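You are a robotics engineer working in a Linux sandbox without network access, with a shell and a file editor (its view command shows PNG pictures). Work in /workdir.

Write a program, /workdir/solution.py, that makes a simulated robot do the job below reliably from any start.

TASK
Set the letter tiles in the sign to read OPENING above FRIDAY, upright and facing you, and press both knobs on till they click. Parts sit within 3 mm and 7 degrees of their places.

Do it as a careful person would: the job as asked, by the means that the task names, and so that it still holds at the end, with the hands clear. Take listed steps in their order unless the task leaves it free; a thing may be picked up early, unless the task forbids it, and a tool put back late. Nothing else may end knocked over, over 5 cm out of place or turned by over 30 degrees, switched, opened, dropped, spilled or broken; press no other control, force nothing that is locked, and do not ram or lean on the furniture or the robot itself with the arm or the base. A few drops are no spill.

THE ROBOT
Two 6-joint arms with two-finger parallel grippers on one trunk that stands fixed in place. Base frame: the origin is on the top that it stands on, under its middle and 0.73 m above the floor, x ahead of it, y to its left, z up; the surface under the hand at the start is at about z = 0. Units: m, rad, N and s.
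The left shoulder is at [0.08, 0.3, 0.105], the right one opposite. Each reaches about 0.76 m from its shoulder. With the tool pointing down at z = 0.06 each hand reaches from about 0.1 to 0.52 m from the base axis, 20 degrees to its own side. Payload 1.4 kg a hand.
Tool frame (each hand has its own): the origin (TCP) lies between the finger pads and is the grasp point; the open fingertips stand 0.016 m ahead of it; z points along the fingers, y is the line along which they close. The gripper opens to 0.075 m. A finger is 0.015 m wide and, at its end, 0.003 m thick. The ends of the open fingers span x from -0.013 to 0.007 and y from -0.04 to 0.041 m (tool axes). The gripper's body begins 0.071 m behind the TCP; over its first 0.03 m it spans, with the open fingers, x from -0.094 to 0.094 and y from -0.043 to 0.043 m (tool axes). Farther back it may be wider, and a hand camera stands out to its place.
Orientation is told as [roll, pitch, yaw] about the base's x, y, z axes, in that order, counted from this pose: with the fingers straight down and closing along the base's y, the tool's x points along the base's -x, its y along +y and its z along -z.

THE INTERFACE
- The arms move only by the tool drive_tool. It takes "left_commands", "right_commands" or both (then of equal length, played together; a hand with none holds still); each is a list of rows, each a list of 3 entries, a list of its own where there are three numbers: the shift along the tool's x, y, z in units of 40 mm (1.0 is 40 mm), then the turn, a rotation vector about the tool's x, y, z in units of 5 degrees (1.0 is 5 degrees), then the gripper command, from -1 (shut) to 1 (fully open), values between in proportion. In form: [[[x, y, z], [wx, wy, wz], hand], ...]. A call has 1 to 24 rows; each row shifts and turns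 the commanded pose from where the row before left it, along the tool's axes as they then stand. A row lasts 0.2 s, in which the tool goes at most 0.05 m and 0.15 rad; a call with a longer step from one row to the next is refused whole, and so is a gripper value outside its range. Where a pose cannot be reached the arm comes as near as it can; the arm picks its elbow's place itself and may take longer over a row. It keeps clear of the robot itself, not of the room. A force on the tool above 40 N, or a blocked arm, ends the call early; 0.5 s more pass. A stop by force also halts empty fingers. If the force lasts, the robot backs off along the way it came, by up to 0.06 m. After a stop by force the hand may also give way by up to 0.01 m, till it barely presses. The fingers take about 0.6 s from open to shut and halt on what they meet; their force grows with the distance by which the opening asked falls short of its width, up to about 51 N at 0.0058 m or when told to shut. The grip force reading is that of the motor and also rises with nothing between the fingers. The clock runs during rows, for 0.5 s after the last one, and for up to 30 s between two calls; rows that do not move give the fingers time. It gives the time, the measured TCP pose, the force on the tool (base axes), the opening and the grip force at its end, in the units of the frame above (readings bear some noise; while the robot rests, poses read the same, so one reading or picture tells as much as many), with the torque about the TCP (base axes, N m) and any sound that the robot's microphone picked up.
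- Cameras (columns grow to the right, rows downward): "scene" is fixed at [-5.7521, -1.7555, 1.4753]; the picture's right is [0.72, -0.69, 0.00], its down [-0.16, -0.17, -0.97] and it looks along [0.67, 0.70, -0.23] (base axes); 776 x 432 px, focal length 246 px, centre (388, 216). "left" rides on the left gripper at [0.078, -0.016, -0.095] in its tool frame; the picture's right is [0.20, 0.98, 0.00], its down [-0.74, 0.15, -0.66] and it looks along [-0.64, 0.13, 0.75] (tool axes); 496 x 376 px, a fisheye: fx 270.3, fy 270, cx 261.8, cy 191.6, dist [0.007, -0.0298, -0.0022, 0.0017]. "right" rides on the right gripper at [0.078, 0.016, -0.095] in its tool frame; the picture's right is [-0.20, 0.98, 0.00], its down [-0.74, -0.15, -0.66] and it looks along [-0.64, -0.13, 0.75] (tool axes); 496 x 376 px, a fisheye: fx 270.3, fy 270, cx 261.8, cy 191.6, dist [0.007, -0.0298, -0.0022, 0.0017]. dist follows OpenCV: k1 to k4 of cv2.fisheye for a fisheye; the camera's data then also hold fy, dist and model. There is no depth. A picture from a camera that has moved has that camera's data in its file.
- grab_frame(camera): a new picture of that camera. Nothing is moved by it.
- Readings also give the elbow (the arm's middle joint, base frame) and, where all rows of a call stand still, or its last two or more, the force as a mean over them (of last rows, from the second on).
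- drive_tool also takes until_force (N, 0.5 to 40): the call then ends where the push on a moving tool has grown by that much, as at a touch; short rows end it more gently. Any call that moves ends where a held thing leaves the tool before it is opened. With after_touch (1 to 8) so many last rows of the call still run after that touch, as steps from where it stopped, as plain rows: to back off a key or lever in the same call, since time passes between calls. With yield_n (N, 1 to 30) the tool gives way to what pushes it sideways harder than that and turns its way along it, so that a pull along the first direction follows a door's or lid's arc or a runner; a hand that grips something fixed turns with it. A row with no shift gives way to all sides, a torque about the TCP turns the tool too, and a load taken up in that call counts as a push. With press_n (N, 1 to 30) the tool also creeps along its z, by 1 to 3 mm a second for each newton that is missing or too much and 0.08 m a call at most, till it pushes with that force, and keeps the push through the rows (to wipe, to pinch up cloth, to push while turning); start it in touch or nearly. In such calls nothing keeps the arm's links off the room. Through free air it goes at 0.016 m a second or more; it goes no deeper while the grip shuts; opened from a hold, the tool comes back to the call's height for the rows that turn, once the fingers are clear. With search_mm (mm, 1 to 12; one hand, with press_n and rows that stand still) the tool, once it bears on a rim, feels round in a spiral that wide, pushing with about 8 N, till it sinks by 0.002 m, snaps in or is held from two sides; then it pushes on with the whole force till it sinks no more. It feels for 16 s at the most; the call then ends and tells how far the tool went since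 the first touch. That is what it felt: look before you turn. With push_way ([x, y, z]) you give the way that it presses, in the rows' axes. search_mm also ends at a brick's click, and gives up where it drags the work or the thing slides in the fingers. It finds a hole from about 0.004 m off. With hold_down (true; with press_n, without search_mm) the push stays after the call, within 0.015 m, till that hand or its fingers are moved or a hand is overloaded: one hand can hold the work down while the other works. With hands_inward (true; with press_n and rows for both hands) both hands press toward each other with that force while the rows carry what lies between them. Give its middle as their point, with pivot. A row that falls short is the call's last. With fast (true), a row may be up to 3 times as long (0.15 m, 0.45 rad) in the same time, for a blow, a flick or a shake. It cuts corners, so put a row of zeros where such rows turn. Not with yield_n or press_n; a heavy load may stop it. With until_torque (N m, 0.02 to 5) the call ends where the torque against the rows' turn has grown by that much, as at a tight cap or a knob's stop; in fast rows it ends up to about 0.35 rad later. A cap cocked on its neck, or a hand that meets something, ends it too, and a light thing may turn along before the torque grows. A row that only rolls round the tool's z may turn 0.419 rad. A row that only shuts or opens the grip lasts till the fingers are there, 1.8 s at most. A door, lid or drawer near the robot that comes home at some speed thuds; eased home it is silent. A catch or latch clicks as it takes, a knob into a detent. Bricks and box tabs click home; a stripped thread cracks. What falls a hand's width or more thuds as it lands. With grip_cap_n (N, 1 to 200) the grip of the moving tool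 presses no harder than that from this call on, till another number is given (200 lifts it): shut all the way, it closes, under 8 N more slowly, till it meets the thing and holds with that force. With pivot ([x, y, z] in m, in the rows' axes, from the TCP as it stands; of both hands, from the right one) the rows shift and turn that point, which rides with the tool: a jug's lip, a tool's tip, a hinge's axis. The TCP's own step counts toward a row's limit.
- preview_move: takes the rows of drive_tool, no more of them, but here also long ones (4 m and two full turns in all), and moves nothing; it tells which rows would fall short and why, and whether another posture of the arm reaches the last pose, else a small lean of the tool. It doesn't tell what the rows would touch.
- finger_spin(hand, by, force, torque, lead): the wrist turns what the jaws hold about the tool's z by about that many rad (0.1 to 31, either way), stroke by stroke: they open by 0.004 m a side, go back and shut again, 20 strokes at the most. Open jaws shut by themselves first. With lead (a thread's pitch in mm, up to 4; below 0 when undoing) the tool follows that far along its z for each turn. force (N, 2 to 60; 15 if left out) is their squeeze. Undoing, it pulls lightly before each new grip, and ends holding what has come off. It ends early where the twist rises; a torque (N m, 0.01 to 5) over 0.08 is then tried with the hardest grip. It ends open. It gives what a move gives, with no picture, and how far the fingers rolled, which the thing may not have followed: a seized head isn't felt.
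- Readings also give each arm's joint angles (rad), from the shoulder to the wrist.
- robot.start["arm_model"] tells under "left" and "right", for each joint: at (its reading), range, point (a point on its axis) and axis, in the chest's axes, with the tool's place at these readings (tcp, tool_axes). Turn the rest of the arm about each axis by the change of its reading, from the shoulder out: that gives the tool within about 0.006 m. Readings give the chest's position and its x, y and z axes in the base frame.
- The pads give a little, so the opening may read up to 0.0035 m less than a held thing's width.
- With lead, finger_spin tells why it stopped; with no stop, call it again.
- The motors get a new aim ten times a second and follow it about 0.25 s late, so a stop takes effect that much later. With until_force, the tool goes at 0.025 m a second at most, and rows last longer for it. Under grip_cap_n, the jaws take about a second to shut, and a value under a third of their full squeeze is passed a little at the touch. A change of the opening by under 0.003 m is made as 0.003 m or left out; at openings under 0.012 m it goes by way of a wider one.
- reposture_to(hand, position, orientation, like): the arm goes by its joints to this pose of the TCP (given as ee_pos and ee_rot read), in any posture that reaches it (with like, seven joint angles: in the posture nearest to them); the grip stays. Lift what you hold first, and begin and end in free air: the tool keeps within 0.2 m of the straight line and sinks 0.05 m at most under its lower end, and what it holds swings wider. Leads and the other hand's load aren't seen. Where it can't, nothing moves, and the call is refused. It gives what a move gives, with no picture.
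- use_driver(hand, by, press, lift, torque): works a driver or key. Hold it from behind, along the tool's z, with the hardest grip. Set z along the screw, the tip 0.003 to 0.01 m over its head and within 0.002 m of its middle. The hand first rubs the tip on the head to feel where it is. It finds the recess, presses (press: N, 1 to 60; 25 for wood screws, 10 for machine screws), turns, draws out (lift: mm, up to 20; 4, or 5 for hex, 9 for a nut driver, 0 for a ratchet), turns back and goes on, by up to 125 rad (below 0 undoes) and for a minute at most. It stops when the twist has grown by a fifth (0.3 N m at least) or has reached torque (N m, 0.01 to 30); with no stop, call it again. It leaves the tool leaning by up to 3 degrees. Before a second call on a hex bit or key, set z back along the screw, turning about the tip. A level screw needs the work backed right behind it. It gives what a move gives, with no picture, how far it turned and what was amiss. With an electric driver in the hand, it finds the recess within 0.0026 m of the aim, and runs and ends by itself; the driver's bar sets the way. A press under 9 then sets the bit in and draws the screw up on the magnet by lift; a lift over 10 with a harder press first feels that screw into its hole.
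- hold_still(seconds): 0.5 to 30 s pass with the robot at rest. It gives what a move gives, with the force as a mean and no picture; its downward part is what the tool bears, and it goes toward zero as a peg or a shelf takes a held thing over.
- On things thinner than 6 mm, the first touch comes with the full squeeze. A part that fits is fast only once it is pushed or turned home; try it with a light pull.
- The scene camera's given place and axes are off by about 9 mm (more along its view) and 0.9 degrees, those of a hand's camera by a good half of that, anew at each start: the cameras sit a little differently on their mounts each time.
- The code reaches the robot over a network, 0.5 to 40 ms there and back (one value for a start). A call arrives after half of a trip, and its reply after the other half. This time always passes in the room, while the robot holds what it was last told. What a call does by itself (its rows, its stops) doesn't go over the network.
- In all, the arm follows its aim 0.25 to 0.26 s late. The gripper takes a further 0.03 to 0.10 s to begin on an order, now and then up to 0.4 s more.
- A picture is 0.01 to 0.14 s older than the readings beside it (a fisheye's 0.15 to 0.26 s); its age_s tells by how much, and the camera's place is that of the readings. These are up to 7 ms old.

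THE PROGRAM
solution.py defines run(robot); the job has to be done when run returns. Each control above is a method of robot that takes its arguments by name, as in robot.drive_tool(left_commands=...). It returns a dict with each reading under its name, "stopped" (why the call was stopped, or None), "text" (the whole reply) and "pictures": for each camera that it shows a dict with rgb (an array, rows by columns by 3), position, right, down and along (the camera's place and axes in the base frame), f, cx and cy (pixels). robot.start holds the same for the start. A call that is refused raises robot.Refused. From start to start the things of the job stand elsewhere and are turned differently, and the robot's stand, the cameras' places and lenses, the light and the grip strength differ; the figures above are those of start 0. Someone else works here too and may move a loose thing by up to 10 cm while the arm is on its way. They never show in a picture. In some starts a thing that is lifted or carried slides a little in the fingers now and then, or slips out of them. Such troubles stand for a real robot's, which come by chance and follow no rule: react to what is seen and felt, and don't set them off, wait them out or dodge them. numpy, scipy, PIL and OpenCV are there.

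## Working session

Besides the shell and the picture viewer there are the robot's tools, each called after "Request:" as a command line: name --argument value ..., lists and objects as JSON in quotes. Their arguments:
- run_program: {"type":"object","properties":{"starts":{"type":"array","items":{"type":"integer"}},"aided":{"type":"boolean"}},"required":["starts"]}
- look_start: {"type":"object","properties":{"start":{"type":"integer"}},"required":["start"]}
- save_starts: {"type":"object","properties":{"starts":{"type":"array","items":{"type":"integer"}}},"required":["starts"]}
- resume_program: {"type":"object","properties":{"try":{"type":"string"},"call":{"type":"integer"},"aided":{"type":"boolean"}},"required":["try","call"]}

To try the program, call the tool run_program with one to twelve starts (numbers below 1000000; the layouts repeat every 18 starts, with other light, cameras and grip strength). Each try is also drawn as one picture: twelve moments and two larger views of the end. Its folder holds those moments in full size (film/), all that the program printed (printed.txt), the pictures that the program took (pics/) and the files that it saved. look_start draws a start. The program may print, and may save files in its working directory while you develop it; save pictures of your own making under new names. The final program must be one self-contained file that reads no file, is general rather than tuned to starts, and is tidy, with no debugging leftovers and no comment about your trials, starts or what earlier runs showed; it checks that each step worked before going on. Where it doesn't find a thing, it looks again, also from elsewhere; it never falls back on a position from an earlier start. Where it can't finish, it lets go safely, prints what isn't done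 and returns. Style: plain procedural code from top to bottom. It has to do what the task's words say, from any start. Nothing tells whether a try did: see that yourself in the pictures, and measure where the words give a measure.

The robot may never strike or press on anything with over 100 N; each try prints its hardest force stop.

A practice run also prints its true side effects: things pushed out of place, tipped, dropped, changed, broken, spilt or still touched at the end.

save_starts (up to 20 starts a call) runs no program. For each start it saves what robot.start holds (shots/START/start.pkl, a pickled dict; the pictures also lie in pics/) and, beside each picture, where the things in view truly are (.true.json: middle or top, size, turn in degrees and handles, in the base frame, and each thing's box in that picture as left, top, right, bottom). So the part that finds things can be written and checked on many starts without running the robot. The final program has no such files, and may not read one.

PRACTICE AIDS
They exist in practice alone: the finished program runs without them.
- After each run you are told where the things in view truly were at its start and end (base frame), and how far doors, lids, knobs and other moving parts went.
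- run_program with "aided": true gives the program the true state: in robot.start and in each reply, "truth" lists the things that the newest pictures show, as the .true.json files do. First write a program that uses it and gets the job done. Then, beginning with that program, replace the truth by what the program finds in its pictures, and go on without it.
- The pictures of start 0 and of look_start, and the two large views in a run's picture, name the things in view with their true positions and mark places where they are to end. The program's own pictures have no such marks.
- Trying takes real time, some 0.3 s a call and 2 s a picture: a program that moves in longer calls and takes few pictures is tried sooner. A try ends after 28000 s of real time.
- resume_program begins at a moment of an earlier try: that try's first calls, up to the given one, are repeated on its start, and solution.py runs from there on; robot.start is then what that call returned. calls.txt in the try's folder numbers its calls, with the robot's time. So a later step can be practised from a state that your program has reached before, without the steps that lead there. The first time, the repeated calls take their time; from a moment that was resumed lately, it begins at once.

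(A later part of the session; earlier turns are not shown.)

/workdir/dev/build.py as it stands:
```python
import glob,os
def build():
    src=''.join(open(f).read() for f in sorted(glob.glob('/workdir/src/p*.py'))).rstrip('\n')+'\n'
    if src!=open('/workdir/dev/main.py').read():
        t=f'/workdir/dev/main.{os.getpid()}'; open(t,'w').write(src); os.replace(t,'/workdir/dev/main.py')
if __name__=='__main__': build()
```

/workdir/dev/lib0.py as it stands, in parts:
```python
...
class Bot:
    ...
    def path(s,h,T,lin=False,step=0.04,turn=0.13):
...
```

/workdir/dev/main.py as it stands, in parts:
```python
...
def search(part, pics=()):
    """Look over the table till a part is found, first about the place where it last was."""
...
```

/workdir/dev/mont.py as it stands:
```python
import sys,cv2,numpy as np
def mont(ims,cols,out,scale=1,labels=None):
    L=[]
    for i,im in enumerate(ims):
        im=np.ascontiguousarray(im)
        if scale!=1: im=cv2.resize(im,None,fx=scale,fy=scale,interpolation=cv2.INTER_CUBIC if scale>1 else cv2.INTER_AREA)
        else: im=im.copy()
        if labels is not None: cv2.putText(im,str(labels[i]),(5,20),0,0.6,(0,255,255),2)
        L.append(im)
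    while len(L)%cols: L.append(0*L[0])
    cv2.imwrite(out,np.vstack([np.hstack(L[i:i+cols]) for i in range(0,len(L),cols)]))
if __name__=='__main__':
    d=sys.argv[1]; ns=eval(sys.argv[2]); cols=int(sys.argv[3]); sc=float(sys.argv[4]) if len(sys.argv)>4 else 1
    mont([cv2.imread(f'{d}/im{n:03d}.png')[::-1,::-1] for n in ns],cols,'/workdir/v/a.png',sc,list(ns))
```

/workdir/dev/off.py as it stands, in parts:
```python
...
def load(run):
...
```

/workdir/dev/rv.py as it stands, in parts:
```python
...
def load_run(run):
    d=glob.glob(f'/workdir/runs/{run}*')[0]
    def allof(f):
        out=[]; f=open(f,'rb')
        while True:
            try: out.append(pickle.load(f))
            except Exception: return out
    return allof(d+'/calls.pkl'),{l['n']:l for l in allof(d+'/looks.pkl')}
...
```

View /tmp/v.png

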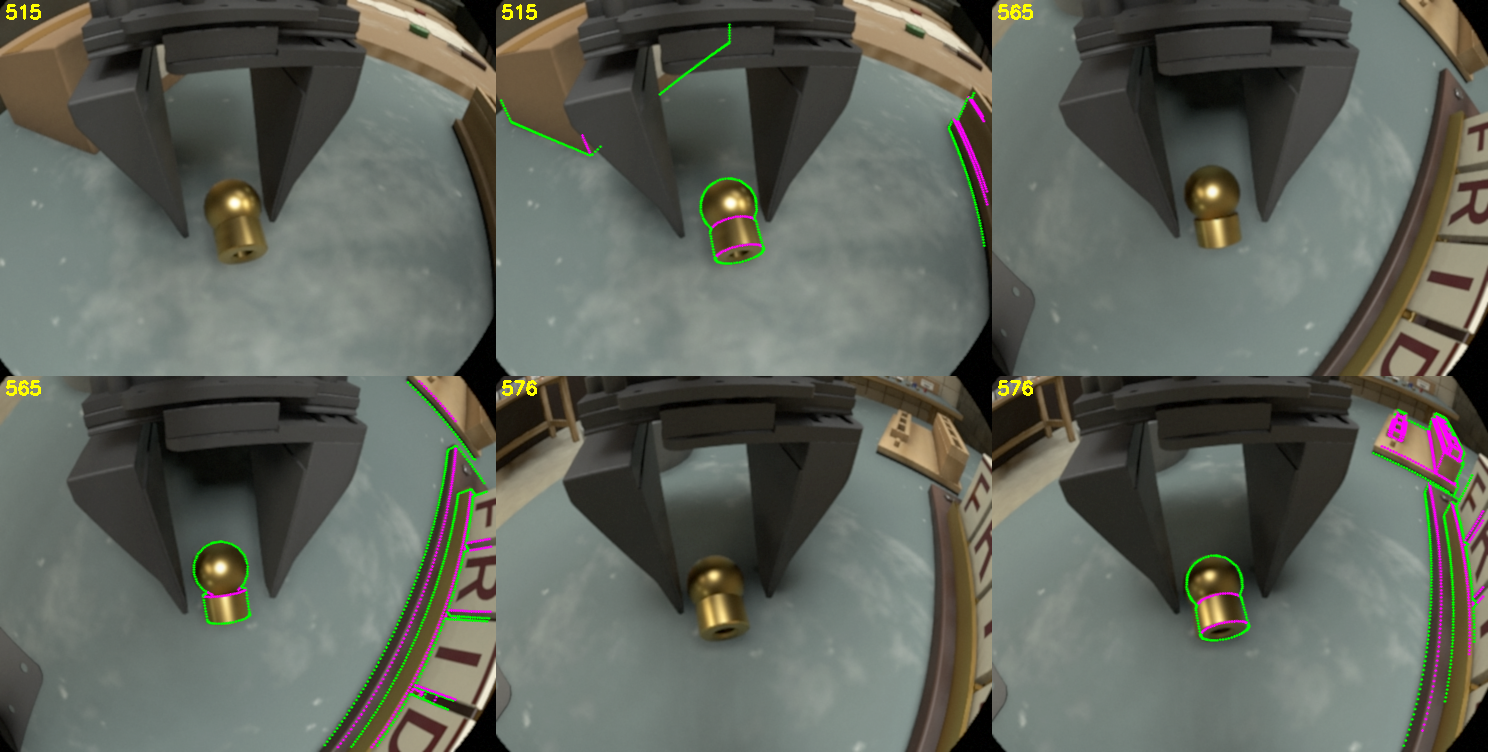

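```bash
cd /workdir/dev; cat ../src/p5_find.py; cat > t41.py <<'EOF'
from rv import *
for run in ['020_start146','020_start142','020_start145','020_start136','020_start130','020_start132','020_start137','020_start139','020_start140','020_start141','020_start144']:
    calls,looks=load_run(run)
    l=looks[max(looks)]
    print(run,[ (h,np.round(l['mount'][h][:3,3]/MM,1)) for h in SIDE])
calls,looks=load_run('020_start146')
print(calls[515][2].keys())
for n in list(range(459,465))+list(range(511,517))+list(range(561,569))+list(range(632,637)):
    r=calls[n][2]
    if 'right_ee_pos' in r:
        h='left' if n<500 else 'right'
        print(n,calls[n][0],r[h+'_ee_pos'],r[h+'_ee_rot'],r[h+'_wrist_force'],r[h+'_wrist_torque'],r[h+'_opening'])
EOF
python3 t41.py; cat ../runs/020_start146/pics/*right.json | head -30; ls ../runs/020_start146/pics | head -5
```

```text
# ---------------------------------------------------------------- finding things

CELL = 10 * MM
GRID_X, GRID_Y = np.arange(-0.05, 0.85, CELL), np.arange(-0.95, 0.95, CELL)
LEVELS = np.array([0, 12, 30, 50, 70, 95, 130, 170, 210, 250]) * MM
GRID = np.stack(np.meshgrid(LEVELS, GRID_X, GRID_Y, indexing="ij"), -1)[..., [1, 2, 0]]
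PIXELS = np.stack(np.meshgrid(np.arange(0.0, SIZE[0]), np.arange(0.0, SIZE[1])), -1)
RAYS = rays_of(PIXELS)
ALIKE = np.eye(8, dtype=np.float32)
ALIKE[[BASE, BASE, CREAM, BROWN], [INK, BROWN, INK, INK]] = 0.6


def calibrate_mount(hand, pics):
    """Where the camera truly sits on the gripper, from the outline of the fingers."""
    side = SIDE[hand]
    axes = np.array([[-side * 0.2025, 0.739, -0.643], [-0.9792, -side * 0.153, side * 0.133], [0, 0.656, 0.754]])
    given = frame(rot(rotvec(axes)), (0.078, -side * 0.016, -0.095))
    lever = np.stack([log6(given @ exp6(1e-5 * axis) @ inv(given)) / 1e-5 for axis in np.eye(6)], 1)
    M, cov = inv(given), lever @ spread(0.5, np.array([4, 4, 10])) @ lever.T
    for wide in (True, False):
        group = [pic for pic in pics if pic.hand == hand and (pic.opening > 0.05) == wide]
        group = sorted(group, key=lambda pic: -pic.chance[70:250, 80:400, TABLE].mean())[:3]
        mean = Record(**{layer: np.uint8(np.mean([vars(pic)[layer] for pic in group], 0, np.float32)) for layer in ("chance", "root")})
        fingers = finger_shapes(np.mean([pic.opening for pic in group]))
        trials = [fit(mean, fingers, M, cov, reach=16 if wide else 5, start=lever[:, 5] * along)
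                  for along in ((0, -0.015, 0.015) if wide else (0,))]
        best = max(trials, key=lambda seen: seen.good)
        M, cov = best.M, np.linalg.inv(np.linalg.inv(cov) + best.info)
    W.mount[hand] = inv(M)
    return best.good


def mask_of(things, grow):
    """The pixels that these things cover, grown by some pixels."""
    covered = cast(RAYS[1::3, 1::3].reshape(-1, 3), things)[2].reshape(RAYS[1::3, 1::3].shape[:2]) >= 0
    covered = cv2.resize(covered.astype(np.uint8), SIZE, interpolation=cv2.INTER_NEAREST)
    return cv2.dilate(covered, cv2.getStructuringElement(cv2.MORPH_ELLIPSE, (2 * grow + 1,) * 2)) > 0


def vote_volume(pics):
    """For each material and each cell over the table: how well the pictures agree that it is there."""
    total, views = np.zeros(GRID.shape[:3] + (8,), np.float32), np.zeros(GRID.shape[:3], np.float32)
    for pic in pics:
        points = carry(inv(camera_pose(pic)), GRID).reshape(-1, len(GRID_Y), 3)
        pixels = project(points)
        free = 255 * np.uint8(~mask_of(scenery(pic)[:1], 5) & in_view(PIXELS))
        weight = (sample(free, pixels) * in_view(pixels) * np.minimum(1, (0.4 / norm(points)) ** 3)).reshape(views.shape)
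        total += sample(cv2.blur(pic.chance, (5, 5)), pixels).reshape(total.shape) * weight[..., None]
        views += weight
    share = total @ ALIKE.T / (views[..., None] + 1e-6)
    return np.moveaxis((share - 0.4) * (views / (views + 0.1))[..., None], -1, 0)


def likely_places(volume, solids, count):
    """The x, y and yaw at which a thing best explains the volume."""
    ends = np.concatenate([part.points for part in solids])
    eye = np.array([-0.25, 0, 0.35])
    shadow = eye[:2] + (ends[:, :2] - eye[:2]) * (eye[2] / (eye[2] - np.minimum(ends[:, 2:], 0.15)))
    low, high = shadow.min(0) - 0.04, shadow.max(0) + (0, 0.04)
    rays = unit(np.array([(x, y, 0) for x in np.linspace(low[0], high[0], 24) for y in np.linspace(low[1], high[1], 28)]) - eye)
    depth, material, index = cast(rays, [(solids, shift(*-eye))])
    points = eye + rays * np.minimum(depth, -eye[2] / rays[:, 2])[:, None]
    around = (points[:, 0] < 0) & (np.abs(points[:, 1]) < ends[:, 1].max() + 0.04)
    points, material = points[(index == 0) | around], material[(index == 0) | around]
    weights = 1 / np.sqrt(np.bincount(material)[material])
    levels = np.abs(points[:, 2:] - LEVELS).argmin(1)
    padded, yaws = np.pad(volume, ((0, 0), (0, 0), (45, 45), (45, 45))), np.arange(-50, 51, 5) * DEG
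    score = np.zeros((len(yaws), len(GRID_X), len(GRID_Y)), np.float32)
    for k, yaw in enumerate(yaws):
        cells = np.round(points @ rz(yaw).T / CELL).astype(int) + 45
        for (i, j, _), level, kind, weight in zip(cells, levels, material, weights / weights.sum()):
            score[k] += weight * padded[kind, level, i:i + len(GRID_X), j:j + len(GRID_Y)]
    peaks = np.argwhere((score == maximum_filter(score, (7, 7, 7))) & (score > 0.02))
    peaks = sorted(peaks, key=lambda at: -score[tuple(at)])[:count]
    return [np.array([GRID_X[i], GRID_Y[j], yaws[k]]) for k, i, j in peaks]


def with_tiles(name):
    """A fixture's shape; a holder's with all its slots filled."""
    slots = sum(HOLDER_ROWS.get(name, []), [])
    return FIXTURES[name] + [solid(part.points / MM + slot, part.material) for slot in slots for part in TILE]


def showing(pics, name):
    """The pictures that show a fixture, the fullest view first."""
    def fullness(pic):
        points = carry(inv(camera_pose(pic)) @ fixture_pose(name), np.concatenate([part.points for part in FIXTURES[name][:2]]))
        return in_view(project(points)).mean() ** 2 / norm(points).mean()
    return sorted((pic for pic in pics if fullness(pic) > 0.3), key=fullness, reverse=True)


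def find_fixture(name, pics, volume):
    """Try the likeliest places of a fixture on the pictures, and keep the one that fits them best."""
    solids = with_tiles(name)
    before, best = (W.state.copy(), W.cov.copy()), (0, None, None)
    for place in likely_places(volume, solids, 4):
        W.state, W.cov = before[0].copy(), before[1].copy()
        if any(norm(place[:2] - fixture_pose(other)[:2, 3]) < 0.1 for other in W.found - {name}):
            continue
        place_fixture(name, place, 0.015)
        fits = []
        for pic in showing(pics, name)[:4]:
            age_rest(pic)
            fits.append(sight_fixture(pic, name, solids, 0.3))
        merit = sum(seen.good * seen.agrees for seen in fits if seen) / max(2, len(fits))
        best = max(best, (merit, W.state, W.cov), key=lambda trial: trial[0])
        if merit > 0.7:
            break
    W.merit[name] = best[0]
    if best[0] > 0.25:
        W.state, W.cov = best[1:]
    else:
        W.state, W.cov = before
        W.found.discard(name)


020_start146 [('left', array([ 80.4, -13.8, -93.6])), ('right', array([ 68.5,  10.8, -83.2]))]
020_start142 [('left', array([ 76.2, -18.1, -95.7])), ('right', array([ 79.8,  12.9, -96.3]))]
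020_start145 [('left', array([ 78. , -18.6, -92.6])), ('right', array([ 77.8,  19.4, -93.1]))]
020_start136 [('left', array([ 76.3, -19.2, -91.6])), ('right', array([ 73.5,  14.3, -93.8]))]
020_start130 [('left', array([ 76.7, -17. , -96.4])), ('right', array([ 78.9,  21.8, -92.2]))]
020_start132 [('left', array([ 72.5,  -8.8, -87.8])), ('right', array([ 75.5,  15.7, -90.4]))]
020_start137 [('left', array([ 83.5, -16.9, -94.5])), ('right', array([ 82.7,  18.5, -92. ]))]
020_start139 [('left', array([ 71.5, -19.1, -90.6])), ('right', array([ 76.1,  20.5, -94.1]))]
020_start140 [('left', array([  85.1,  -18.8, -100. ])), ('right', array([ 74.2,  17.5, -95.2]))]
020_start141 [('left', array([ 74.1, -12.4, -91. ])), ('right', array([  83.7,   17. , -102.8]))]
020_start144 [('left', array([ 66.7, -16.1, -86.4])), ('right', array([ 76.4,  19.1, -93.4]))]
dict_keys(['stopped', 'text', 'taken', 'truth', 'real', 'png'])
460 drive_tool [0.3288, 0.4338, 0.0197] [0.014, -0.066, 0.826] [-0.4, -0.3, 0.7] [-0.02, 0.05, -0.01] 0.0387
461 drive_tool [0.3283, 0.4336, 0.0151] [0.011, -0.061, 0.822] [1.4, 0.0, 5.9] [0.07, 0.06, 0.03] 0.0387
463 drive_tool [0.3284, 0.4338, 0.015] [0.011, -0.061, 0.82] [1.0, -0.3, 5.9] [0.04, 0.05, -0.02] 0.0244
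464 drive_tool [0.3296, 0.427, 0.0754] [0.007, -0.065, 0.815] [-0.2, -0.6, -3.3] [0.04, -0.02, -0.02] 0.0244
512 drive_tool [0.47, -0.3961, 0.0423] [-0.033, 0.065, -0.87] [1.5, -0.5, 1.1] [0.01, 0.02, -0.03] 0.0389
514 drive_tool [0.4707, -0.3927, 0.0179] [-0.052, 0.075, -0.864] [0.4, -1.1, 5.6] [-0.01, 0.07, 0.03] 0.0389
516 drive_tool [0.4707, -0.3927, 0.0178] [-0.052, 0.075, -0.864] [1.1, 0.0, 5.6] [-0.05, 0.09, 0.03] 0.0389
562 drive_tool [0.1727, -0.1144, 0.0458] [0.075, 0.679, 2.339] [-1.2, -0.3, 2.0] [-0.03, -0.07, 0.02] 0.0395
564 drive_tool [0.1741, -0.1153, 0.0312] [0.063, 0.693, 2.325] [-0.7, 0.4, 5.3] [0.06, 0.21, -0.14] 0.0395
566 drive_tool [0.173, -0.1158, 0.0311] [0.073, 0.702, 2.326] [0.9, 1.3, 12.8] [0.72, 0.97, -0.35] 0.0395
567 drive_tool [0.1729, -0.1161, 0.031] [0.082, 0.707, 2.326] [0.8, 1.1, 11.7] [0.66, 0.78, -0.25] 0.0395
568 drive_tool [0.1729, -0.116, 0.0307] [0.086, 0.702, 2.332] [-0.5, 8.6, 11.6] [-0.06, 0.46, -0.81] 0.0396
633 drive_tool [0.1963, 0.0852, 0.0225] [0.079, 0.628, -3.138] [-0.4, -1.1, 3.2] [-0.1, 0.02, -0.01] 0.0396
634 drive_tool [0.1998, 0.0867, 0.0218] [0.07, 0.66, 3.14] [-3.5, -1.2, 11.0] [-0.34, 1.0, -0.24] 0.0396
636 drive_tool [0.1996, 0.0865, 0.0219] [0.072, 0.662, 3.14] [-3.0, -2.6, 10.7] [-0.32, 1.0, -0.23] 0.0395
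{"position": [0.1276, -0.501, 0.2234], "right": [0.2101, 0.9777, 0.0063], "down": [0.7505, -0.1654, 0.64], "along": [0.6267, -0.1298, -0.7684], "f": 270.3, "cx": 261.8, "cy": 191.6, "fy": 270.0, "dist": [0.007, -0.0298, -0.0022, 0.0017], "model": "fisheye", "age_s": 0.243}{"position": [0.0687, -0.2228, 0.2675], "right": [-0.8506, 0.525, 0.0292], "down": [0.3572, 0.5362, 0.7648], "along": [0.3858, 0.661, -0.6436], "f": 270.3, "cx": 261.8, "cy": 191.6, "fy": 270.0, "dist": [0.007, -0.0298, -0.0022, 0.0017], "model": "fisheye", "age_s": 0.254}{"position": [0.1126, -0.2316, 0.2678], "right": [-0.5083, 0.8603, 0.0355], "down": [0.569, 0.3047, 0.7638], "along": [0.6464, 0.4085, -0.6444], "f": 270.3, "cx": 261.8, "cy": 191.6, "fy": 270.0, "dist": [0.007, -0.0298, -0.0022, 0.0017], "model": "fisheye", "age_s": 0.231}{"position": [0.1296, -0.2673, 0.267], "right": [-0.0456, 0.9984, 0.0348], "down": [0.6454, 0.0028, 0.7638], "along": [0.7625, 0.0573, -0.6445], "f": 270.3, "cx": 261.8, "cy": 191.6, "fy": 270.0, "dist": [0.007, -0.0298, -0.0022, 0.0017], "model": "fisheye", "age_s": 0.252}{"position": [0.1428, -0.3017, 0.2658], "right": [0.4552, 0.8897, 0.0356], "down": [0.5671, -0.3205, 0.7587], "along": [0.6864, -0.3252, -0.6504], "f": 270.3, "cx": 261.8, "cy": 191.6, "fy": 270.0, "dist": [0.007, -0.0298, -0.0022, 0.0017], "model": "fisheye", "age_s": 0.239}{"position": [0.1252, -0.3392, 0.2684], "right": [0.8023, 0.5961, 0.0319], "down": [0.3613, -0.5275, 0.7688], "along": [0.4751, -0.6053, -0.6387], "f": 270.3, "cx": 261.8, "cy": 191.6, "fy": 270.0, "dist": [0.007, -0.0298, -0.0022, 0.0017], "model": "fisheye", "age_s": 0.259}{"position": [0.1047, -0.3693, 0.2663], "right": [0.9924, 0.1179, 0.0344], "down": [0.051, -0.6503, 0.758], "along": [0.1118, -0.7505, -0.6513], "f": 270.3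, "cx": 261.8, "cy": 191.6, "fy": 270.0, "dist": [0.007, -0.0298, -0.0022, 0.0017], "model": "fisheye", "age_s": 0.247}{"position": [0.139, -0.4421, 0.2845], "right": [0.9685, 0.2436, 0.0516], "down": [0.0943, -0.5506, 0.8294], "along": [0.2305, -0.7984, -0.5562], "f": 270.3, "cx": 261.8, "cy": 191.6, "fy": 270.0, "dist": [0.007, -0.0298, -0.0022, 0.0017], "model": "fisheye", "age_s": 0.256}{"position": [0.2043, -0.3708, 0.2855], "right": [0.69, 0.7197, 0.0764], "down": [0.3511, -0.4252, 0.8342], "along": [0.6329, -0.5488, -0.5461], "f": 270.3, "cx": 261.8, "cy": 191.6, "fy": 270.0, "dist": [0.007, -0.0298, -0.0022, 0.0017], "model": "fisheye", "age_s": 0.23}{"position": [0.2153, -0.2859, 0.2843], "right": [0.1707, 0.9842, 0.0459], "down": [0.5409, -0.1326, 0.8306], "along": [0.8236, -0.117, -0.555], "f": 270.3, "cx": 261.8, "cy": 191.6, "fy": 270.0, "dist": [0.007, -0.0298, -0.0022, 0.0017], "model": "fisheye", "age_s": 0.231}{"position": [0.1868, -0.1967, 0.2834], "right": [-0.3704, 0.9273, 0.0546], "down": [0.532, 0.1635, 0.8309], "along": [0.7615, 0.3368, -0.5538], "f": 270.3, "cx": 261.8, "cy": 191.6, "fy": 270.0, "dist": [0.007, -0.0298, -0.0022, 0.0017], "model": "fisheye", "age_s": 0.253}{"position": [0.1076, -0.158, 0.2846], "right": [-0.831, 0.5544, 0.0464], "down": [0.3413, 0.4421, 0.8296], "along": [0.4393, 0.7052, -0.5565], "f": 270.3, "cx": 261.8, "cy": 191.6, "fy": 270.0, "dist": [0.007, -0.0298, -0.0022, 0.0017], "model": "fisheye", "age_s": 0.24}{"position": [0.1165, -0.5531, 0.1718], "right": [-0.2301, 0.9526, 0.1991], "down": [0.3276, -0.1169, 0.9376], "along": [0.9164, 0.281, -0.2852], "f": 270.3, "cx": 261.8, "cy": 191.6, "fy": 270.0, "dist": [0.007, -0.0298, -0.0022, 0.0017], "model": "fisheye", "age_s": 0.251}{"position": [0.1267, -0.4016, 0.1831],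 "right": [0.3758, 0.9122, 0.1634], "down": [0.2554, -0.2715, 0.9279], "along": [0.8909, -0.307, -0.335], "f": 270.3, "cx": 261.8, "cy": 191.6, "fy": 270.0, "dist": [0.007, -0.0298, -0.0022, 0.0017], "model": "fisheye", "age_s": 0.259}{"position": [0.3, -0.3431, 0.213], "right": [0.9975, -0.0438, -0.056], "down": [0.0126, -0.667, 0.7449], "along": [-0.0699, -0.7438, -0.6648], "f": 270.3, "cx": 261.8, "cy": 191.6, "fy": 270.0, "dist": [0.007, -0.0298, -0.0022, 0.0017], "model": "fisheye", "age_s": 0.228}{"position": [0.2998, -0.3415, 0.168], "right": [0.9973, -0.0441, -0.0597], "down": [0.0156, -0.6626, 0.7488], "along": [-0.0727, -0.7477, -0.66], "f": 270.3, "cx": 261.8, "cy": 191.6, "fy": 270.0, "dist": [0.007, -0.0298, -0.0022, 0.0017], "model": "fisheye", "age_s": 0.253}{"position": [0.3009, -0.3439, 0.1652], "right": [0.9975, -0.0451, -0.0542], "down": [0.0123, -0.6443, 0.7646], "along": [-0.0694, -0.7634, -0.6421], "f": 270.3, "cx": 261.8, "cy": 191.6, "fy": 270.0, "dist": [0.007, -0.0298, -0.0022, 0.0017], "model": "fisheye", "age_s": 0.237}{"position": [0.2949, -0.1266, 0.218], "right": [0.9768, -0.2008, 0.0738], "down": [-0.1783, -0.5733, 0.7997], "along": [-0.1183, -0.7943, -0.5959], "f": 270.3, "cx": 261.8, "cy": 191.6, "fy": 270.0, "dist": [0.007, -0.0298, -0.0022, 0.0017], "model": "fisheye", "age_s": 0.255}{"position": [0.3041, -0.1415, 0.1611], "right": [0.9735, -0.2184, -0.068], "down": [-0.0956, -0.6586, 0.7463], "along": [-0.2078, -0.72, -0.6621], "f": 270.3, "cx": 261.8, "cy": 191.6, "fy": 270.0, "dist": [0.007, -0.0298, -0.0022, 0.0017], "model": "fisheye", "age_s": 0.247}{"position": [0.3057, -0.1286, 0.1295], "right": [0.976, -0.2116, -0.0517], "down": [-0.0786, -0.5631, 0.8227], "along": [-0.2031, -0.7989, -0.5662], "f": 270.3, "cx": 261.8, "cy": 191.6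, "fy": 270.0, "dist": [0.007, -0.0298, -0.0022, 0.0017], "model": "fisheye", "age_s": 0.237}{"position": [0.3046, -0.1317, 0.1748], "right": [0.9758, -0.2127, -0.0509], "down": [-0.0849, -0.5831, 0.808], "along": [-0.2016, -0.7841, -0.5869], "f": 270.3, "cx": 261.8, "cy": 191.6, "fy": 270.0, "dist": [0.007, -0.0298, -0.0022, 0.0017], "model": "fisheye", "age_s": 0.233}{"position": [0.271, -0.3391, 0.1664], "right": [-0.9626, 0.2173, 0.1621], "down": [0.2485, 0.4686, 0.8477], "along": [0.1082, 0.8563, -0.5051], "f< truncated 19430 characters >ye", "age_s": 0.235}{"position": [0.4404, -0.3259, 0.1178], "right": [0.8723, 0.4843, -0.0667], "down": [0.4214, -0.6758, 0.6048], "along": [0.2478, -0.5557, -0.7937], "f": 270.3, "cx": 261.8, "cy": 191.6, "fy": 270.0, "dist": [0.007, -0.0298, -0.0022, 0.0017], "model": "fisheye", "age_s": 0.232}{"position": [0.4007, -0.4326, 0.1652], "right": [-0.4846, 0.8707, 0.0834], "down": [0.7129, 0.3378, 0.6144], "along": [0.5068, 0.3572, -0.7845], "f": 270.3, "cx": 261.8, "cy": 191.6, "fy": 270.0, "dist": [0.007, -0.0298, -0.0022, 0.0017], "model": "fisheye", "age_s": 0.256}{"position": [0.4056, -0.4296, 0.1365], "right": [-0.4694, 0.8816, 0.0511], "down": [0.7265, 0.3526, 0.5898], "along": [0.5019, 0.314, -0.8059], "f": 270.3, "cx": 261.8, "cy": 191.6, "fy": 270.0, "dist": [0.007, -0.0298, -0.0022, 0.0017], "model": "fisheye", "age_s": 0.244}{"position": [0.4039, -0.4334, 0.1184], "right": [-0.4653, 0.8829, 0.0633], "down": [0.731, 0.343, 0.59], "along": [0.4991, 0.3208, -0.8049], "f": 270.3, "cx": 261.8, "cy": 191.6, "fy": 270.0, "dist": [0.007, -0.0298, -0.0022, 0.0017], "model": "fisheye", "age_s": 0.25}{"position": [0.4171, -0.3092, 0.1339], "right": [0.8791, 0.4765, -0.0122], "down": [0.2817, -0.4989, 0.8196], "along": [0.3845, -0.7239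, -0.5728], "f": 270.3, "cx": 261.8, "cy": 191.6, "fy": 270.0, "dist": [0.007, -0.0298, -0.0022, 0.0017], "model": "fisheye", "age_s": 0.235}{"position": [0.4187, -0.3108, 0.1046], "right": [0.8766, 0.4812, -0.0081], "down": [0.2783, -0.4929, 0.8244], "along": [0.3926, -0.7249, -0.566], "f": 270.3, "cx": 261.8, "cy": 191.6, "fy": 270.0, "dist": [0.007, -0.0298, -0.0022, 0.0017], "model": "fisheye", "age_s": 0.256}{"position": [0.4159, -0.3103, 0.0856], "right": [0.8665, 0.499, 0.0084], "down": [0.281, -0.5018, 0.8181], "along": [0.4124, -0.7066, -0.575], "f": 270.3, "cx": 261.8, "cy": 191.6, "fy": 270.0, "dist": [0.007, -0.0298, -0.0022, 0.0017], "model": "fisheye", "age_s": 0.236}{"position": [0.4028, -0.2968, 0.0948], "right": [0.854, 0.5147, 0.0761], "down": [0.0863, -0.2842, 0.9549], "along": [0.5131, -0.8089, -0.2872], "f": 270.3, "cx": 261.8, "cy": 191.6, "fy": 270.0, "dist": [0.007, -0.0298, -0.0022, 0.0017], "model": "fisheye", "age_s": 0.249}{"position": [0.4065, -0.299, 0.0654], "right": [0.849, 0.5247, 0.0626], "down": [0.0933, -0.2653, 0.9597], "along": [0.5202, -0.8088, -0.2742], "f": 270.3, "cx": 261.8, "cy": 191.6, "fy": 270.0, "dist": [0.007, -0.0298, -0.0022, 0.0017], "model": "fisheye", "age_s": 0.241}{"position": [0.4076, -0.2979, 0.0413], "right": [0.8544, 0.5156, 0.0644], "down": [0.0865, -0.2632, 0.9609], "along": [0.5123, -0.8154, -0.2694], "f": 270.3, "cx": 261.8, "cy": 191.6, "fy": 270.0, "dist": [0.007, -0.0298, -0.0022, 0.0017], "model": "fisheye", "age_s": 0.248}{"position": [0.4091, -0.3012, 0.0973], "right": [0.8665, 0.4925, 0.0816], "down": [0.0519, -0.2515, 0.9665], "along": [0.4965, -0.8332, -0.2435], "f": 270.3, "cx": 261.8, "cy": 191.6, "fy": 270.0, "dist": [0.007, -0.0298, -0.0022, 0.0017], "model": "fisheye", "age_s": 0.235}{"position":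 [0.2205, -0.2105, 0.0903], "right": [-0.8077, -0.5384, 0.2404], "down": [0.0648, 0.3245, 0.9437], "along": [-0.5861, 0.7778, -0.2272], "f": 270.3, "cx": 261.8, "cy": 191.6, "fy": 270.0, "dist": [0.007, -0.0298, -0.0022, 0.0017], "model": "fisheye", "age_s": 0.249}{"position": [0.2253, -0.2085, 0.1036], "right": [-0.8117, -0.5467, 0.2053], "down": [0.0386, 0.3006, 0.953], "along": [-0.5827, 0.7816, -0.2229], "f": 270.3, "cx": 261.8, "cy": 191.6, "fy": 270.0, "dist": [0.007, -0.0298, -0.0022, 0.0017], "model": "fisheye", "age_s": 0.238}{"position": [0.1628, -0.1209, 0.2097], "right": [-0.8308, -0.5509, -0.0791], "down": [-0.5537, 0.8326, 0.0164], "along": [0.0567, 0.0574, -0.9967], "f": 270.3, "cx": 261.8, "cy": 191.6, "fy": 270.0, "dist": [0.007, -0.0298, -0.0022, 0.0017], "model": "fisheye", "age_s": 0.239}{"position": [0.1659, -0.1214, 0.1696], "right": [-0.844, -0.5318, -0.0697], "down": [-0.535, 0.844, 0.0378], "along": [0.0387, 0.0693, -0.9969], "f": 270.3, "cx": 261.8, "cy": 191.6, "fy": 270.0, "dist": [0.007, -0.0298, -0.0022, 0.0017], "model": "fisheye", "age_s": 0.231}{"position": [0.1655, -0.1219, 0.1551], "right": [-0.8457, -0.5274, -0.082], "down": [-0.5308, 0.8471, 0.0267], "along": [0.0554, 0.0661, -0.9962], "f": 270.3, "cx": 261.8, "cy": 191.6, "fy": 270.0, "dist": [0.007, -0.0298, -0.0022, 0.0017], "model": "fisheye", "age_s": 0.228}{"position": [0.206, -0.1822, 0.1651], "right": [-0.8692, -0.4878, 0.0813], "down": [-0.3396, 0.7083, 0.6189], "along": [-0.3595, 0.5103, -0.7812], "f": 270.3, "cx": 261.8, "cy": 191.6, "fy": 270.0, "dist": [0.007, -0.0298, -0.0022, 0.0017], "model": "fisheye", "age_s": 0.258}{"position": [0.2073, -0.1782, 0.1345], "right": [-0.8611, -0.5044, 0.0637], "down": [-0.3608, 0.6946, 0.6224], "along": [-0.3582, 0.513, -0.7801], "f":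 270.3, "cx": 261.8, "cy": 191.6, "fy": 270.0, "dist": [0.007, -0.0298, -0.0022, 0.0017], "model": "fisheye", "age_s": 0.26}{"position": [0.208, -0.179, 0.1172], "right": [-0.8684, -0.4923, 0.0593], "down": [-0.3539, 0.6992, 0.6212], "along": [-0.3472, 0.5185, -0.7814], "f": 270.3, "cx": 261.8, "cy": 191.6, "fy": 270.0, "dist": [0.007, -0.0298, -0.0022, 0.0017], "model": "fisheye", "age_s": 0.233}{"position": [0.1881, -0.1566, 0.1938], "right": [-0.8687, -0.4952, -0.0064], "down": [-0.4685, 0.8175, 0.335], "along": [-0.1606, 0.294, -0.9422], "f": 270.3, "cx": 261.8, "cy": 191.6, "fy": 270.0, "dist": [0.007, -0.0298, -0.0022, 0.0017], "model": "fisheye", "age_s": 0.243}{"position": [0.1892, -0.1514, 0.1598], "right": [-0.8527, -0.5222, -0.0121], "down": [-0.4943, 0.7993, 0.3417], "along": [-0.1688, 0.2973, -0.9397], "f": 270.3, "cx": 261.8, "cy": 191.6, "fy": 270.0, "dist": [0.007, -0.0298, -0.0022, 0.0017], "model": "fisheye", "age_s": 0.234}{"position": [0.189, -0.1526, 0.1428], "right": [-0.8634, -0.5045, -0.0034], "down": [-0.4755, 0.8113, 0.3401], "along": [-0.1688, 0.2953, -0.9404], "f": 270.3, "cx": 261.8, "cy": 191.6, "fy": 270.0, "dist": [0.007, -0.0298, -0.0022, 0.0017], "model": "fisheye", "age_s": 0.23}{"position": [0.1224, -0.0431, 0.1584], "right": [0.8686, 0.4876, -0.0883], "down": [0.4157, -0.6199, 0.6655], "along": [0.2698, -0.6148, -0.7411], "f": 270.3, "cx": 261.8, "cy": 191.6, "fy": 270.0, "dist": [0.007, -0.0298, -0.0022, 0.0017], "model": "fisheye", "age_s": 0.241}{"position": [0.1238, -0.0379, 0.1271], "right": [0.8714, 0.4832, -0.0844], "down": [0.4098, -0.6226, 0.6667], "along": [0.2696, -0.6155, -0.7406], "f": 270.3, "cx": 261.8, "cy": 191.6, "fy": 270.0, "dist": [0.007, -0.0298, -0.0022, 0.0017], "model": "fisheye", "age_s": 0.259}{"position": [0.1244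, -0.0356, 0.1079], "right": [0.877, 0.4714, -0.0929], "down": [0.4051, -0.6216, 0.6705], "along": [0.2584, -0.6256, -0.7361], "f": 270.3, "cx": 261.8, "cy": 191.6, "fy": 270.0, "dist": [0.007, -0.0298, -0.0022, 0.0017], "model": "fisheye", "age_s": 0.248}{"position": [0.1461, -0.0582, 0.1792], "right": [0.8536, 0.4894, -0.1786], "down": [0.5182, -0.7617, 0.3889], "along": [0.0543, -0.4245, -0.9038], "f": 270.3, "cx": 261.8, "cy": 191.6, "fy": 270.0, "dist": [0.007, -0.0298, -0.0022, 0.0017], "model": "fisheye", "age_s": 0.233}{"position": [0.1428, -0.0589, 0.1493], "right": [0.8426, 0.5162, -0.1534], "down": [0.5323, -0.7549, 0.3831], "along": [0.0819, -0.4046, -0.9108], "f": 270.3, "cx": 261.8, "cy": 191.6, "fy": 270.0, "dist": [0.007, -0.0298, -0.0022, 0.0017], "model": "fisheye", "age_s": 0.241}{"position": [0.1443, -0.0575, 0.1312], "right": [0.8448, 0.5106, -0.1597], "down": [0.5286, -0.7507, 0.3962], "along": [0.0824, -0.4191, -0.9041], "f": 270.3, "cx": 261.8, "cy": 191.6, "fy": 270.0, "dist": [0.007, -0.0298, -0.0022, 0.0017], "model": "fisheye", "age_s": 0.237}{"position": [0.2004, 0.0764, 0.2006], "right": [-0.1844, -0.981, -0.059], "down": [-0.9805, 0.1794, 0.0806], "along": [-0.0684, 0.0727, -0.995], "f": 270.3, "cx": 261.8, "cy": 191.6, "fy": 270.0, "dist": [0.007, -0.0298, -0.0022, 0.0017], "model": "fisheye", "age_s": 0.231}{"position": [0.2062, 0.0766, 0.1634], "right": [-0.2084, -0.9762, -0.0601], "down": [-0.976, 0.2037, 0.076], "along": [-0.0618, 0.0744, -0.9953], "f": 270.3, "cx": 261.8, "cy": 191.6, "fy": 270.0, "dist": [0.007, -0.0298, -0.0022, 0.0017], "model": "fisheye", "age_s": 0.236}{"position": [0.202, 0.0768, 0.1457], "right": [-0.2042, -0.9764, -0.0705], "down": [-0.9781, 0.2004, 0.0578], "along": [-0.0422, 0.0808, -0.9958], "f": 270.3, "cx":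 261.8, "cy": 191.6, "fy": 270.0, "dist": [0.007, -0.0298, -0.0022, 0.0017], "model": "fisheye", "age_s": 0.244}{"position": [0.1145, 0.1047, 0.17], "right": [0.2398, 0.9673, -0.0824], "down": [0.7643, -0.1358, 0.6303], "along": [0.5986, -0.2142, -0.7719], "f": 270.3, "cx": 261.8, "cy": 191.6, "fy": 270.0, "dist": [0.007, -0.0298, -0.0022, 0.0017], "model": "fisheye", "age_s": 0.239}{"position": [0.1152, 0.1062, 0.1377], "right": [0.2545, 0.9645, -0.0709], "down": [0.7647, -0.1558, 0.6253], "along": [0.592, -0.2135, -0.7772], "f": 270.3, "cx": 261.8, "cy": 191.6, "fy": 270.0, "dist": [0.007, -0.0298, -0.0022, 0.0017], "model": "fisheye", "age_s": 0.251}{"position": [0.1108, 0.1055, 0.1197], "right": [0.2292, 0.9701, -0.0802], "down": [0.7665, -0.129, 0.6292], "along": [0.5999, -0.2057, -0.7731], "f": 270.3, "cx": 261.8, "cy": 191.6, "fy": 270.0, "dist": [0.007, -0.0298, -0.0022, 0.0017], "model": "fisheye", "age_s": 0.244}{"position": [0.2652, 0.0696, 0.1637], "right": [-0.2274, -0.9696, 0.0899], "down": [-0.7203, 0.2296, 0.6546], "along": [-0.6553, 0.0841, -0.7507], "f": 270.3, "cx": 261.8, "cy": 191.6, "fy": 270.0, "dist": [0.007, -0.0298, -0.0022, 0.0017], "model": "fisheye", "age_s": 0.244}{"position": [0.2716, 0.0664, 0.1309], "right": [-0.233, -0.9693, 0.0794], "down": [-0.7127, 0.2257, 0.6641], "along": [-0.6617, 0.0981, -0.7434], "f": 270.3, "cx": 261.8, "cy": 191.6, "fy": 270.0, "dist": [0.007, -0.0298, -0.0022, 0.0017], "model": "fisheye", "age_s": 0.232}{"position": [0.269, 0.0708, 0.1143], "right": [-0.2071, -0.9749, 0.0818], "down": [-0.7217, 0.2087, 0.6601], "along": [-0.6606, 0.0777, -0.7467], "f": 270.3, "cx": 261.8, "cy": 191.6, "fy": 270.0, "dist": [0.007, -0.0298, -0.0022, 0.0017], "model": "fisheye", "age_s": 0.258}{"position": [0.2393, 0.0694, 0.1868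], "right": [-0.2269, -0.9738, 0.0154], "down": [-0.8953, 0.2149, 0.3904], "along": [-0.3835, 0.0747, -0.9205], "f": 270.3, "cx": 261.8, "cy": 191.6, "fy": 270.0, "dist": [0.007, -0.0298, -0.0022, 0.0017], "model": "fisheye", "age_s": 0.248}{"position": [0.2383, 0.0719, 0.1558], "right": [-0.2316, -0.9728, 0.0061], "down": [-0.8969, 0.2159, 0.3861], "along": [-0.3768, 0.084, -0.9225], "f": 270.3, "cx": 261.8, "cy": 191.6, "fy": 270.0, "dist": [0.007, -0.0298, -0.0022, 0.0017], "model": "fisheye", "age_s": 0.239}{"position": [0.2366, 0.0739, 0.1372], "right": [-0.2229, -0.9747, 0.0164], "down": [-0.8998, 0.2121, 0.3814], "along": [-0.3752, 0.0703, -0.9242], "f": 270.3, "cx": 261.8, "cy": 191.6, "fy": 270.0, "dist": [0.007, -0.0298, -0.0022, 0.0017], "model": "fisheye", "age_s": 0.235}{"position": [0.2232, -0.1008, 0.1893], "right": [-0.2284, -0.9723, -0.0497], "down": [-0.9708, 0.2237, 0.0866], "along": [-0.073, 0.068, -0.995], "f": 270.3, "cx": 261.8, "cy": 191.6, "fy": 270.0, "dist": [0.007, -0.0298, -0.0022, 0.0017], "model": "fisheye", "age_s": 0.257}{"position": [0.2233, -0.0965, 0.1561], "right": [-0.1959, -0.9792, -0.0521], "down": [-0.9776, 0.1909, 0.0885], "along": [-0.0766, 0.0682, -0.9947], "f": 270.3, "cx": 261.8, "cy": 191.6, "fy": 270.0, "dist": [0.007, -0.0298, -0.0022, 0.0017], "model": "fisheye", "age_s": 0.232}{"position": [0.2217, -0.0978, 0.1395], "right": [-0.2021, -0.9782, -0.0486], "down": [-0.9767, 0.1977, 0.0831], "along": [-0.0717, 0.0643, -0.9954], "f": 270.3, "cx": 261.8, "cy": 191.6, "fy": 270.0, "dist": [0.007, -0.0298, -0.0022, 0.0017], "model": "fisheye", "age_s": 0.238}{"position": [0.1818, 0.0252, 0.1941], "right": [-0.1567, -0.986, -0.0569], "down": [-0.9849, 0.1517, 0.0838], "along": [-0.074, 0.0692, -0.9949], "f": 270.3, "cx": 261.8, "cy":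 191.6, "fy": 270.0, "dist": [0.007, -0.0298, -0.0022, 0.0017], "model": "fisheye", "age_s": 0.255}{"position": [0.2475, 0.0214, 0.1575], "right": [-0.2189, -0.9709, 0.0968], "down": [-0.7155, 0.2272, 0.6606], "along": [-0.6633, 0.0753, -0.7445], "f": 270.3, "cx": 261.8, "cy": 191.6, "fy": 270.0, "dist": [0.007, -0.0298, -0.0022, 0.0017], "model": "fisheye", "age_s": 0.232}{"position": [0.2407, 0.0214, 0.1313], "right": [-0.1926, -0.9781, 0.0788], "down": [-0.7228, 0.1957, 0.6629], "along": [-0.6638, 0.0707, -0.7446], "f": 270.3, "cx": 261.8, "cy": 191.6, "fy": 270.0, "dist": [0.007, -0.0298, -0.0022, 0.0017], "model": "fisheye", "age_s": 0.243}{"position": [0.2424, 0.0224, 0.1145], "right": [-0.1989, -0.9776, 0.0679], "down": [-0.737, 0.1949, 0.6471], "along": [-0.6459, 0.0787, -0.7594], "f": 270.3, "cx": 261.8, "cy": 191.6, "fy": 270.0, "dist": [0.007, -0.0298, -0.0022, 0.0017], "model": "fisheye", "age_s": 0.258}{"position": [0.0868, 0.0531, 0.1731], "right": [0.2052, 0.9752, -0.0827], "down": [0.7727, -0.1096, 0.6252], "along": [0.6006, -0.1922, -0.7761], "f": 270.3, "cx": 261.8, "cy": 191.6, "fy": 270.0, "dist": [0.007, -0.0298, -0.0022, 0.0017], "model": "fisheye", "age_s": 0.254}{"position": [0.0892, 0.0556, 0.1406], "right": [0.2317, 0.9705, -0.0662], "down": [0.7646, -0.1396, 0.6293], "along": [0.6015, -0.1965, -0.7744], "f": 270.3, "cx": 261.8, "cy": 191.6, "fy": 270.0, "dist": [0.007, -0.0298, -0.0022, 0.0017], "model": "fisheye", "age_s": 0.253}{"position": [0.0876, 0.0538, 0.1194], "right": [0.196, 0.9784, -0.0655], "down": [0.7765, -0.1141, 0.6198], "along": [0.5989, -0.1723, -0.782], "f": 270.3, "cx": 261.8, "cy": 191.6, "fy": 270.0, "dist": [0.007, -0.0298, -0.0022, 0.0017], "model": "fisheye", "age_s": 0.228}{"position": [0.2095, 0.0214, 0.1854], "right":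 [-0.1925, -0.9811, 0.0157], "down": [-0.9056, 0.1839, 0.3823], "along": [-0.3779, 0.0594, -0.9239], "f": 270.3, "cx": 261.8, "cy": 191.6, "fy": 270.0, "dist": [0.007, -0.0298, -0.0022, 0.0017], "model": "fisheye", "age_s": 0.255}{"position": [0.2168, 0.0209, 0.1553], "right": [-0.2013, -0.9795, 0.0047], "down": [-0.9006, 0.1869, 0.3925], "along": [-0.3854, 0.0747, -0.9198], "f": 270.3, "cx": 261.8, "cy": 191.6, "fy": 270.0, "dist": [0.007, -0.0298, -0.0022, 0.0017], "model": "fisheye", "age_s": 0.256}{"position": [0.2139, 0.0228, 0.1434], "right": [-0.1964, -0.9804, 0.0129], "down": [-0.9011, 0.1856, 0.3918], "along": [-0.3865, 0.0653, -0.92], "f": 270.3, "cx": 261.8, "cy": 191.6, "fy": 270.0, "dist": [0.007, -0.0298, -0.0022, 0.0017], "model": "fisheye", "age_s": 0.229}{"position": [0.1236, -0.2028, 0.162], "right": [0.1609, 0.9843, 0.0732], "down": [0.2977, -0.1192, 0.9472], "along": [0.941, -0.1307, -0.3122], "f": 270.3, "cx": 261.8, "cy": 191.6, "fy": 270.0, "dist": [0.007, -0.0298, -0.0022, 0.0017], "model": "fisheye", "age_s": 0.234}000_left.json
000_left.png
000_right.json
000_right.png
000_scene.json
```

```bash
cd /workdir/dev; cat > t42.py <<'EOF'
from rv import *
import re,os
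for d in sorted(glob.glob('/workdir/runs/01[6-9]_start*')+glob.glob('/workdir/runs/020_start*')):
    run=os.path.basename(d)
    if not os.path.exists(d+'/log.txt'): continue
    hand=None; res={h:[] for h in SIDE}
    for line in open(d+'/log.txt'):
        m=re.search(r'with the (left|right) hand',line)
        if m: hand=m.group(1)
        m=re.search(r'touched (-?[\d.]+)',line)
        if m and hand: res[hand].append(round(float(m.group(1)),1))
    if not any(res.values()): continue
    try:
        f=open(d+'/looks.pkl','rb'); l=pickle.load(f)
    except Exception as e: continue
    for h in SIDE:
        M=l['mount'][h]; nom=np.array([0.078,-SIDE[h]*0.016,-0.095])
        if res[h]: print(run,h,np.round(M[:3,:3].T@(M[:3,3]-nom)/MM,1),res[h][:8])
EOF
python3 t42.py
```

```text
018_start126 left [ 3.7 -3.7  7. ] [-0.3]
018_start126 right [ 1.5 -0.8  0.2] [0.1, 3.7, 2.4, 3.1]
018_start127 left [-2.4 -4.3 14.4] [-1.7, 4.0]
018_start127 right [ -1.7  -5.5 -10.4] [0.9, 2.8]
018_start128 left [ 0.6 -0.2 -9.7] [-0.9, 2.4]
018_start128 right [-1.9  4.1 16.9] [1.7, 3.3]
018_start129 left [-2.   1.5  4. ] [1.1, 1.7, 2.9, 1.6]
018_start129 right [-3.2 -1.7 -2.1] [1.6, 2.9, 3.8]
018_start131 left [-4.5 -0.3  3.6] [3.3, 1.4, 2.5, 1.6]
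018_start131 right [-7.   3.7  5.8] [-0.2, 3.2, 2.2, 4.5]
018_start133 left [-1.4  3.3 -9.7] [1.1, 2.0, 2.7, 20.7, 2.2, 1.2]
018_start133 right [ 1.4 -0.1 -9.3] [0.8, 3.4, 0.3, 4.2]
018_start134 left [-0.8  3.4  9.9] [3.2]
018_start134 right [4.2 6.  3.4] [3.0, 3.3, 1.7, 3.4]
018_start135 left [ 1.1 -2.  13.7] [7.5]
018_start135 right [-2.8 -5.8 -7.8] [1.4, 6.5, 0.3, 3.1]
018_start136 right [ 0.7 -2.7  4.1] [-0.2, 0.9, 0.3, -0.1, 0.5, 3.8, 0.8]
018_start138 left [-1.9  2.1 -8.5] [3.5]
018_start138 right [ 1.9  1.9 -5.8] [0.6, 2.2]
020_start130 left [ 1.3 -1.7 -0.4] [2.0]
020_start130 right [-5.5  3.4  0.7] [2.8, 2.4, 0.9]
020_start132 left [-6.  -0.4  9.9] [2.2, 4.3, 2.5, 4.2]
020_start136 right [ 0.7 -2.8  4. ] [2.2, 1.8, 3.5, 2.7, 5.5]
020_start137 left [-0.3  4.5 -3.2] [0.6, 3.8]
020_start137 right [-1.5  5.8 -1.1] [0.1, 3.6]
020_start139 right [-4.8 -0.2  1.3] [2.6, 4.0, 2.7, 2.4]
020_start140 left [ 1.3  2.4 -8.7] [5.3, 3.7]
020_start140 right [-2.3 -2.7  2.1] [4.2, 4.2]
020_start141 left [-2.7 -0.8  6.1] [1.4, 4.5, 2.9, 4.1]
020_start141 right [ 0.1 -0.7 -9.7] [2.1]
020_start142 left [ 2.4 -1.5  0.3] [2.4]
020_start144 left [ 2.5 -2.7 13.7] [0.4]
020_start144 right [-3.4  0.4  1.8] [2.7, 2.9, 2.2, 3.8]
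020_start145 left [2.6 2.  1.5] [5.8, 4.6]
020_start145 right [-3.4  1.6  1.2] [4.7, 7.2, 5.5]
020_start146 left [-2.7  2.3 -0.1] [0.4, 1.3, 3.2, 3.0, 2.9]
020_start146 right [ 3.2 -0.1 15.6] [10.7, 9.2, 7.7, 5.0, 12.2, 10.8, 12.4, 12.2]
```

```bash
cd /workdir/dev; cat off.py | head -60; cat t22.py | head -40
```

```text
import sys,json,time,pickle; sys.path.insert(0,'/workdir/dev')
import build; build.build()
import main
from main import *
from mont import mont
np.set_printoptions(suppress=True,precision=3,linewidth=220)
RUNS={**{s:f'007_start{s}' for s in (0,1,2,3,5,6,7,8,9)},**{s%18:f'008_start{s}' for s in (4,10,11,12,13,14,15,16,35)}}
RUNS=dict(sorted(RUNS.items()))
def load(run):
    P=[];T={}
    for l in open(f'/workdir/runs/{run}/log.jsonl'):
        d=json.loads(l)
        if d['kind']=='move': last=d
        if d['kind']!='pic': continue
        h=d['h']; q=inverse(h,read_pose(d['r'],h)); c=d['cam']
        C=frame(np.array([-np.array(c['right']),-np.array(c['down']),c['along']]).T,c['position'])
        P.append(Record(hand=h,n=d['n'],tag=d['tag'],q=q,lag=inverse(h,np.array(last['cmd'][h]))-q,opening=d['r'][h+'_opening'],gripper=hand_shape(d['r'][h+'_opening']),
            image=cv2.imread(f'/workdir/runs/{run}/im{d["n"]:03d}.png')[::-1,::-1,::-1].copy(),mount=inv(read_pose(d['r'],h))@C))
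        for t in d['truth'] or []: T[(t['name'],tuple(np.round(t['centre'],2)))]=t
    return P,list(T.values())
def draw(pic,things,scale=2,others=(),gamma=0.8):
    im=cv2.resize((255*(pic.image[...,::-1]/255.)**gamma).astype(np.uint8),None,fx=scale,fy=scale,interpolation=cv2.INTER_CUBIC)
    for k,(s,M) in enumerate(things):
        E=outline(s,M,[t for j,t in enumerate(things) if j!=k]+list(others))
        for p,e in zip(project(carry(M,E.points)),E.before!=E.after):
            cv2.circle(im,tuple(np.round(((p+0.5)*scale-0.5)*4).astype(int)),3,(0,255,0) if e else (255,0,255),-1,cv2.LINE_AA,2)
    return im
PAL=np.array([(110,130,110),(40,40,40),(60,50,110),(0,220,255),(80,150,230),(255,255,255),(0,60,140),(0,0,255)],float)
def classes(pic): return (pic.chance@PAL/255).astype(np.uint8)
def restore(s):
    P,T=load(RUNS[s]); W.state,W.cov,W.mount,W.found=pickle.load(open(f'/tmp/sv{s}.pkl','rb')); W.parts=[]; W.posture={h:np.zeros(6) for h in SIDE}
    W.palette={h:make_palette([p.image for p in P if p.hand==h]) for h in SIDE}
    for p in P: develop(p)
    return P,T
from rv import *
def survey_pics(run):
    calls,looks=load_run(run); first=min(looks); pic_of(calls,looks,first); P=[]; K={}
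    cmd=None
    for n,c in enumerate(calls[:first]):
        if c[0]=='drive_tool': last=c[2]
        if c[0]=='grab_frame':
            h=c[1]['camera']; q=np.delete(last[h+'_joint angles'],2)
            p=Record(hand=h,image=image_of(calls,n),q=q,lag=np.zeros(6),opening=last[h+'_opening'],gripper=hand_shape(last[h+'_opening']),n=n); develop(p); P.append(p)
            for t in c[2].get('truth') or []:
                if t['name']=='sign knob': K[tuple(np.round(t['centre'],2))]=t
    for p in P:
        age_rest(p)
        for name in ('sign','left','right'): sight_fixture(p,name,with_tiles(name))
        p.camera=camera_pose(p)
    return P,list(K.values())
if __name__=='__main__':
  ims=[]
  for s in (36,37,38,39,41,42,44,45,46,48,51,52):
    P,K=survey_pics(f'014_start{s}')
    for t in K:
        L=[]
        for p in P:
            at=carry(inv(p.camera),t['centre']); px=project(at)
            if in_view(px,30) and cast(unit(at)[None],scenery(p))[0][0]>norm(at)-0.02: L.append((norm(at),p.n,px,p))
        L.sort(key=lambda v:v[0]); print(s,t['centre'],t['yaw'],t['tilt'],len(L),[round(l[0],2) for l in L])
        for _,n,px,pic in L[:1]:
            a=cv2.getRectSubPix(pic.image[...,::-1].copy(),(80,80),tuple(px)); k=cv2.getRectSubPix(classes(pic),(80,80),tuple(px))
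            ims.append(label(cv2.resize(np.hstack([a,k]),None,fx=2,fy=2,interpolation=cv2.INTER_CUBIC),f'{s} {n}'))
  cv2.imwrite('/tmp/v.png',np.vstack([np.hstack(ims[i:i+4]) for i in range(0,len(ims)//4*4,4)]))
```

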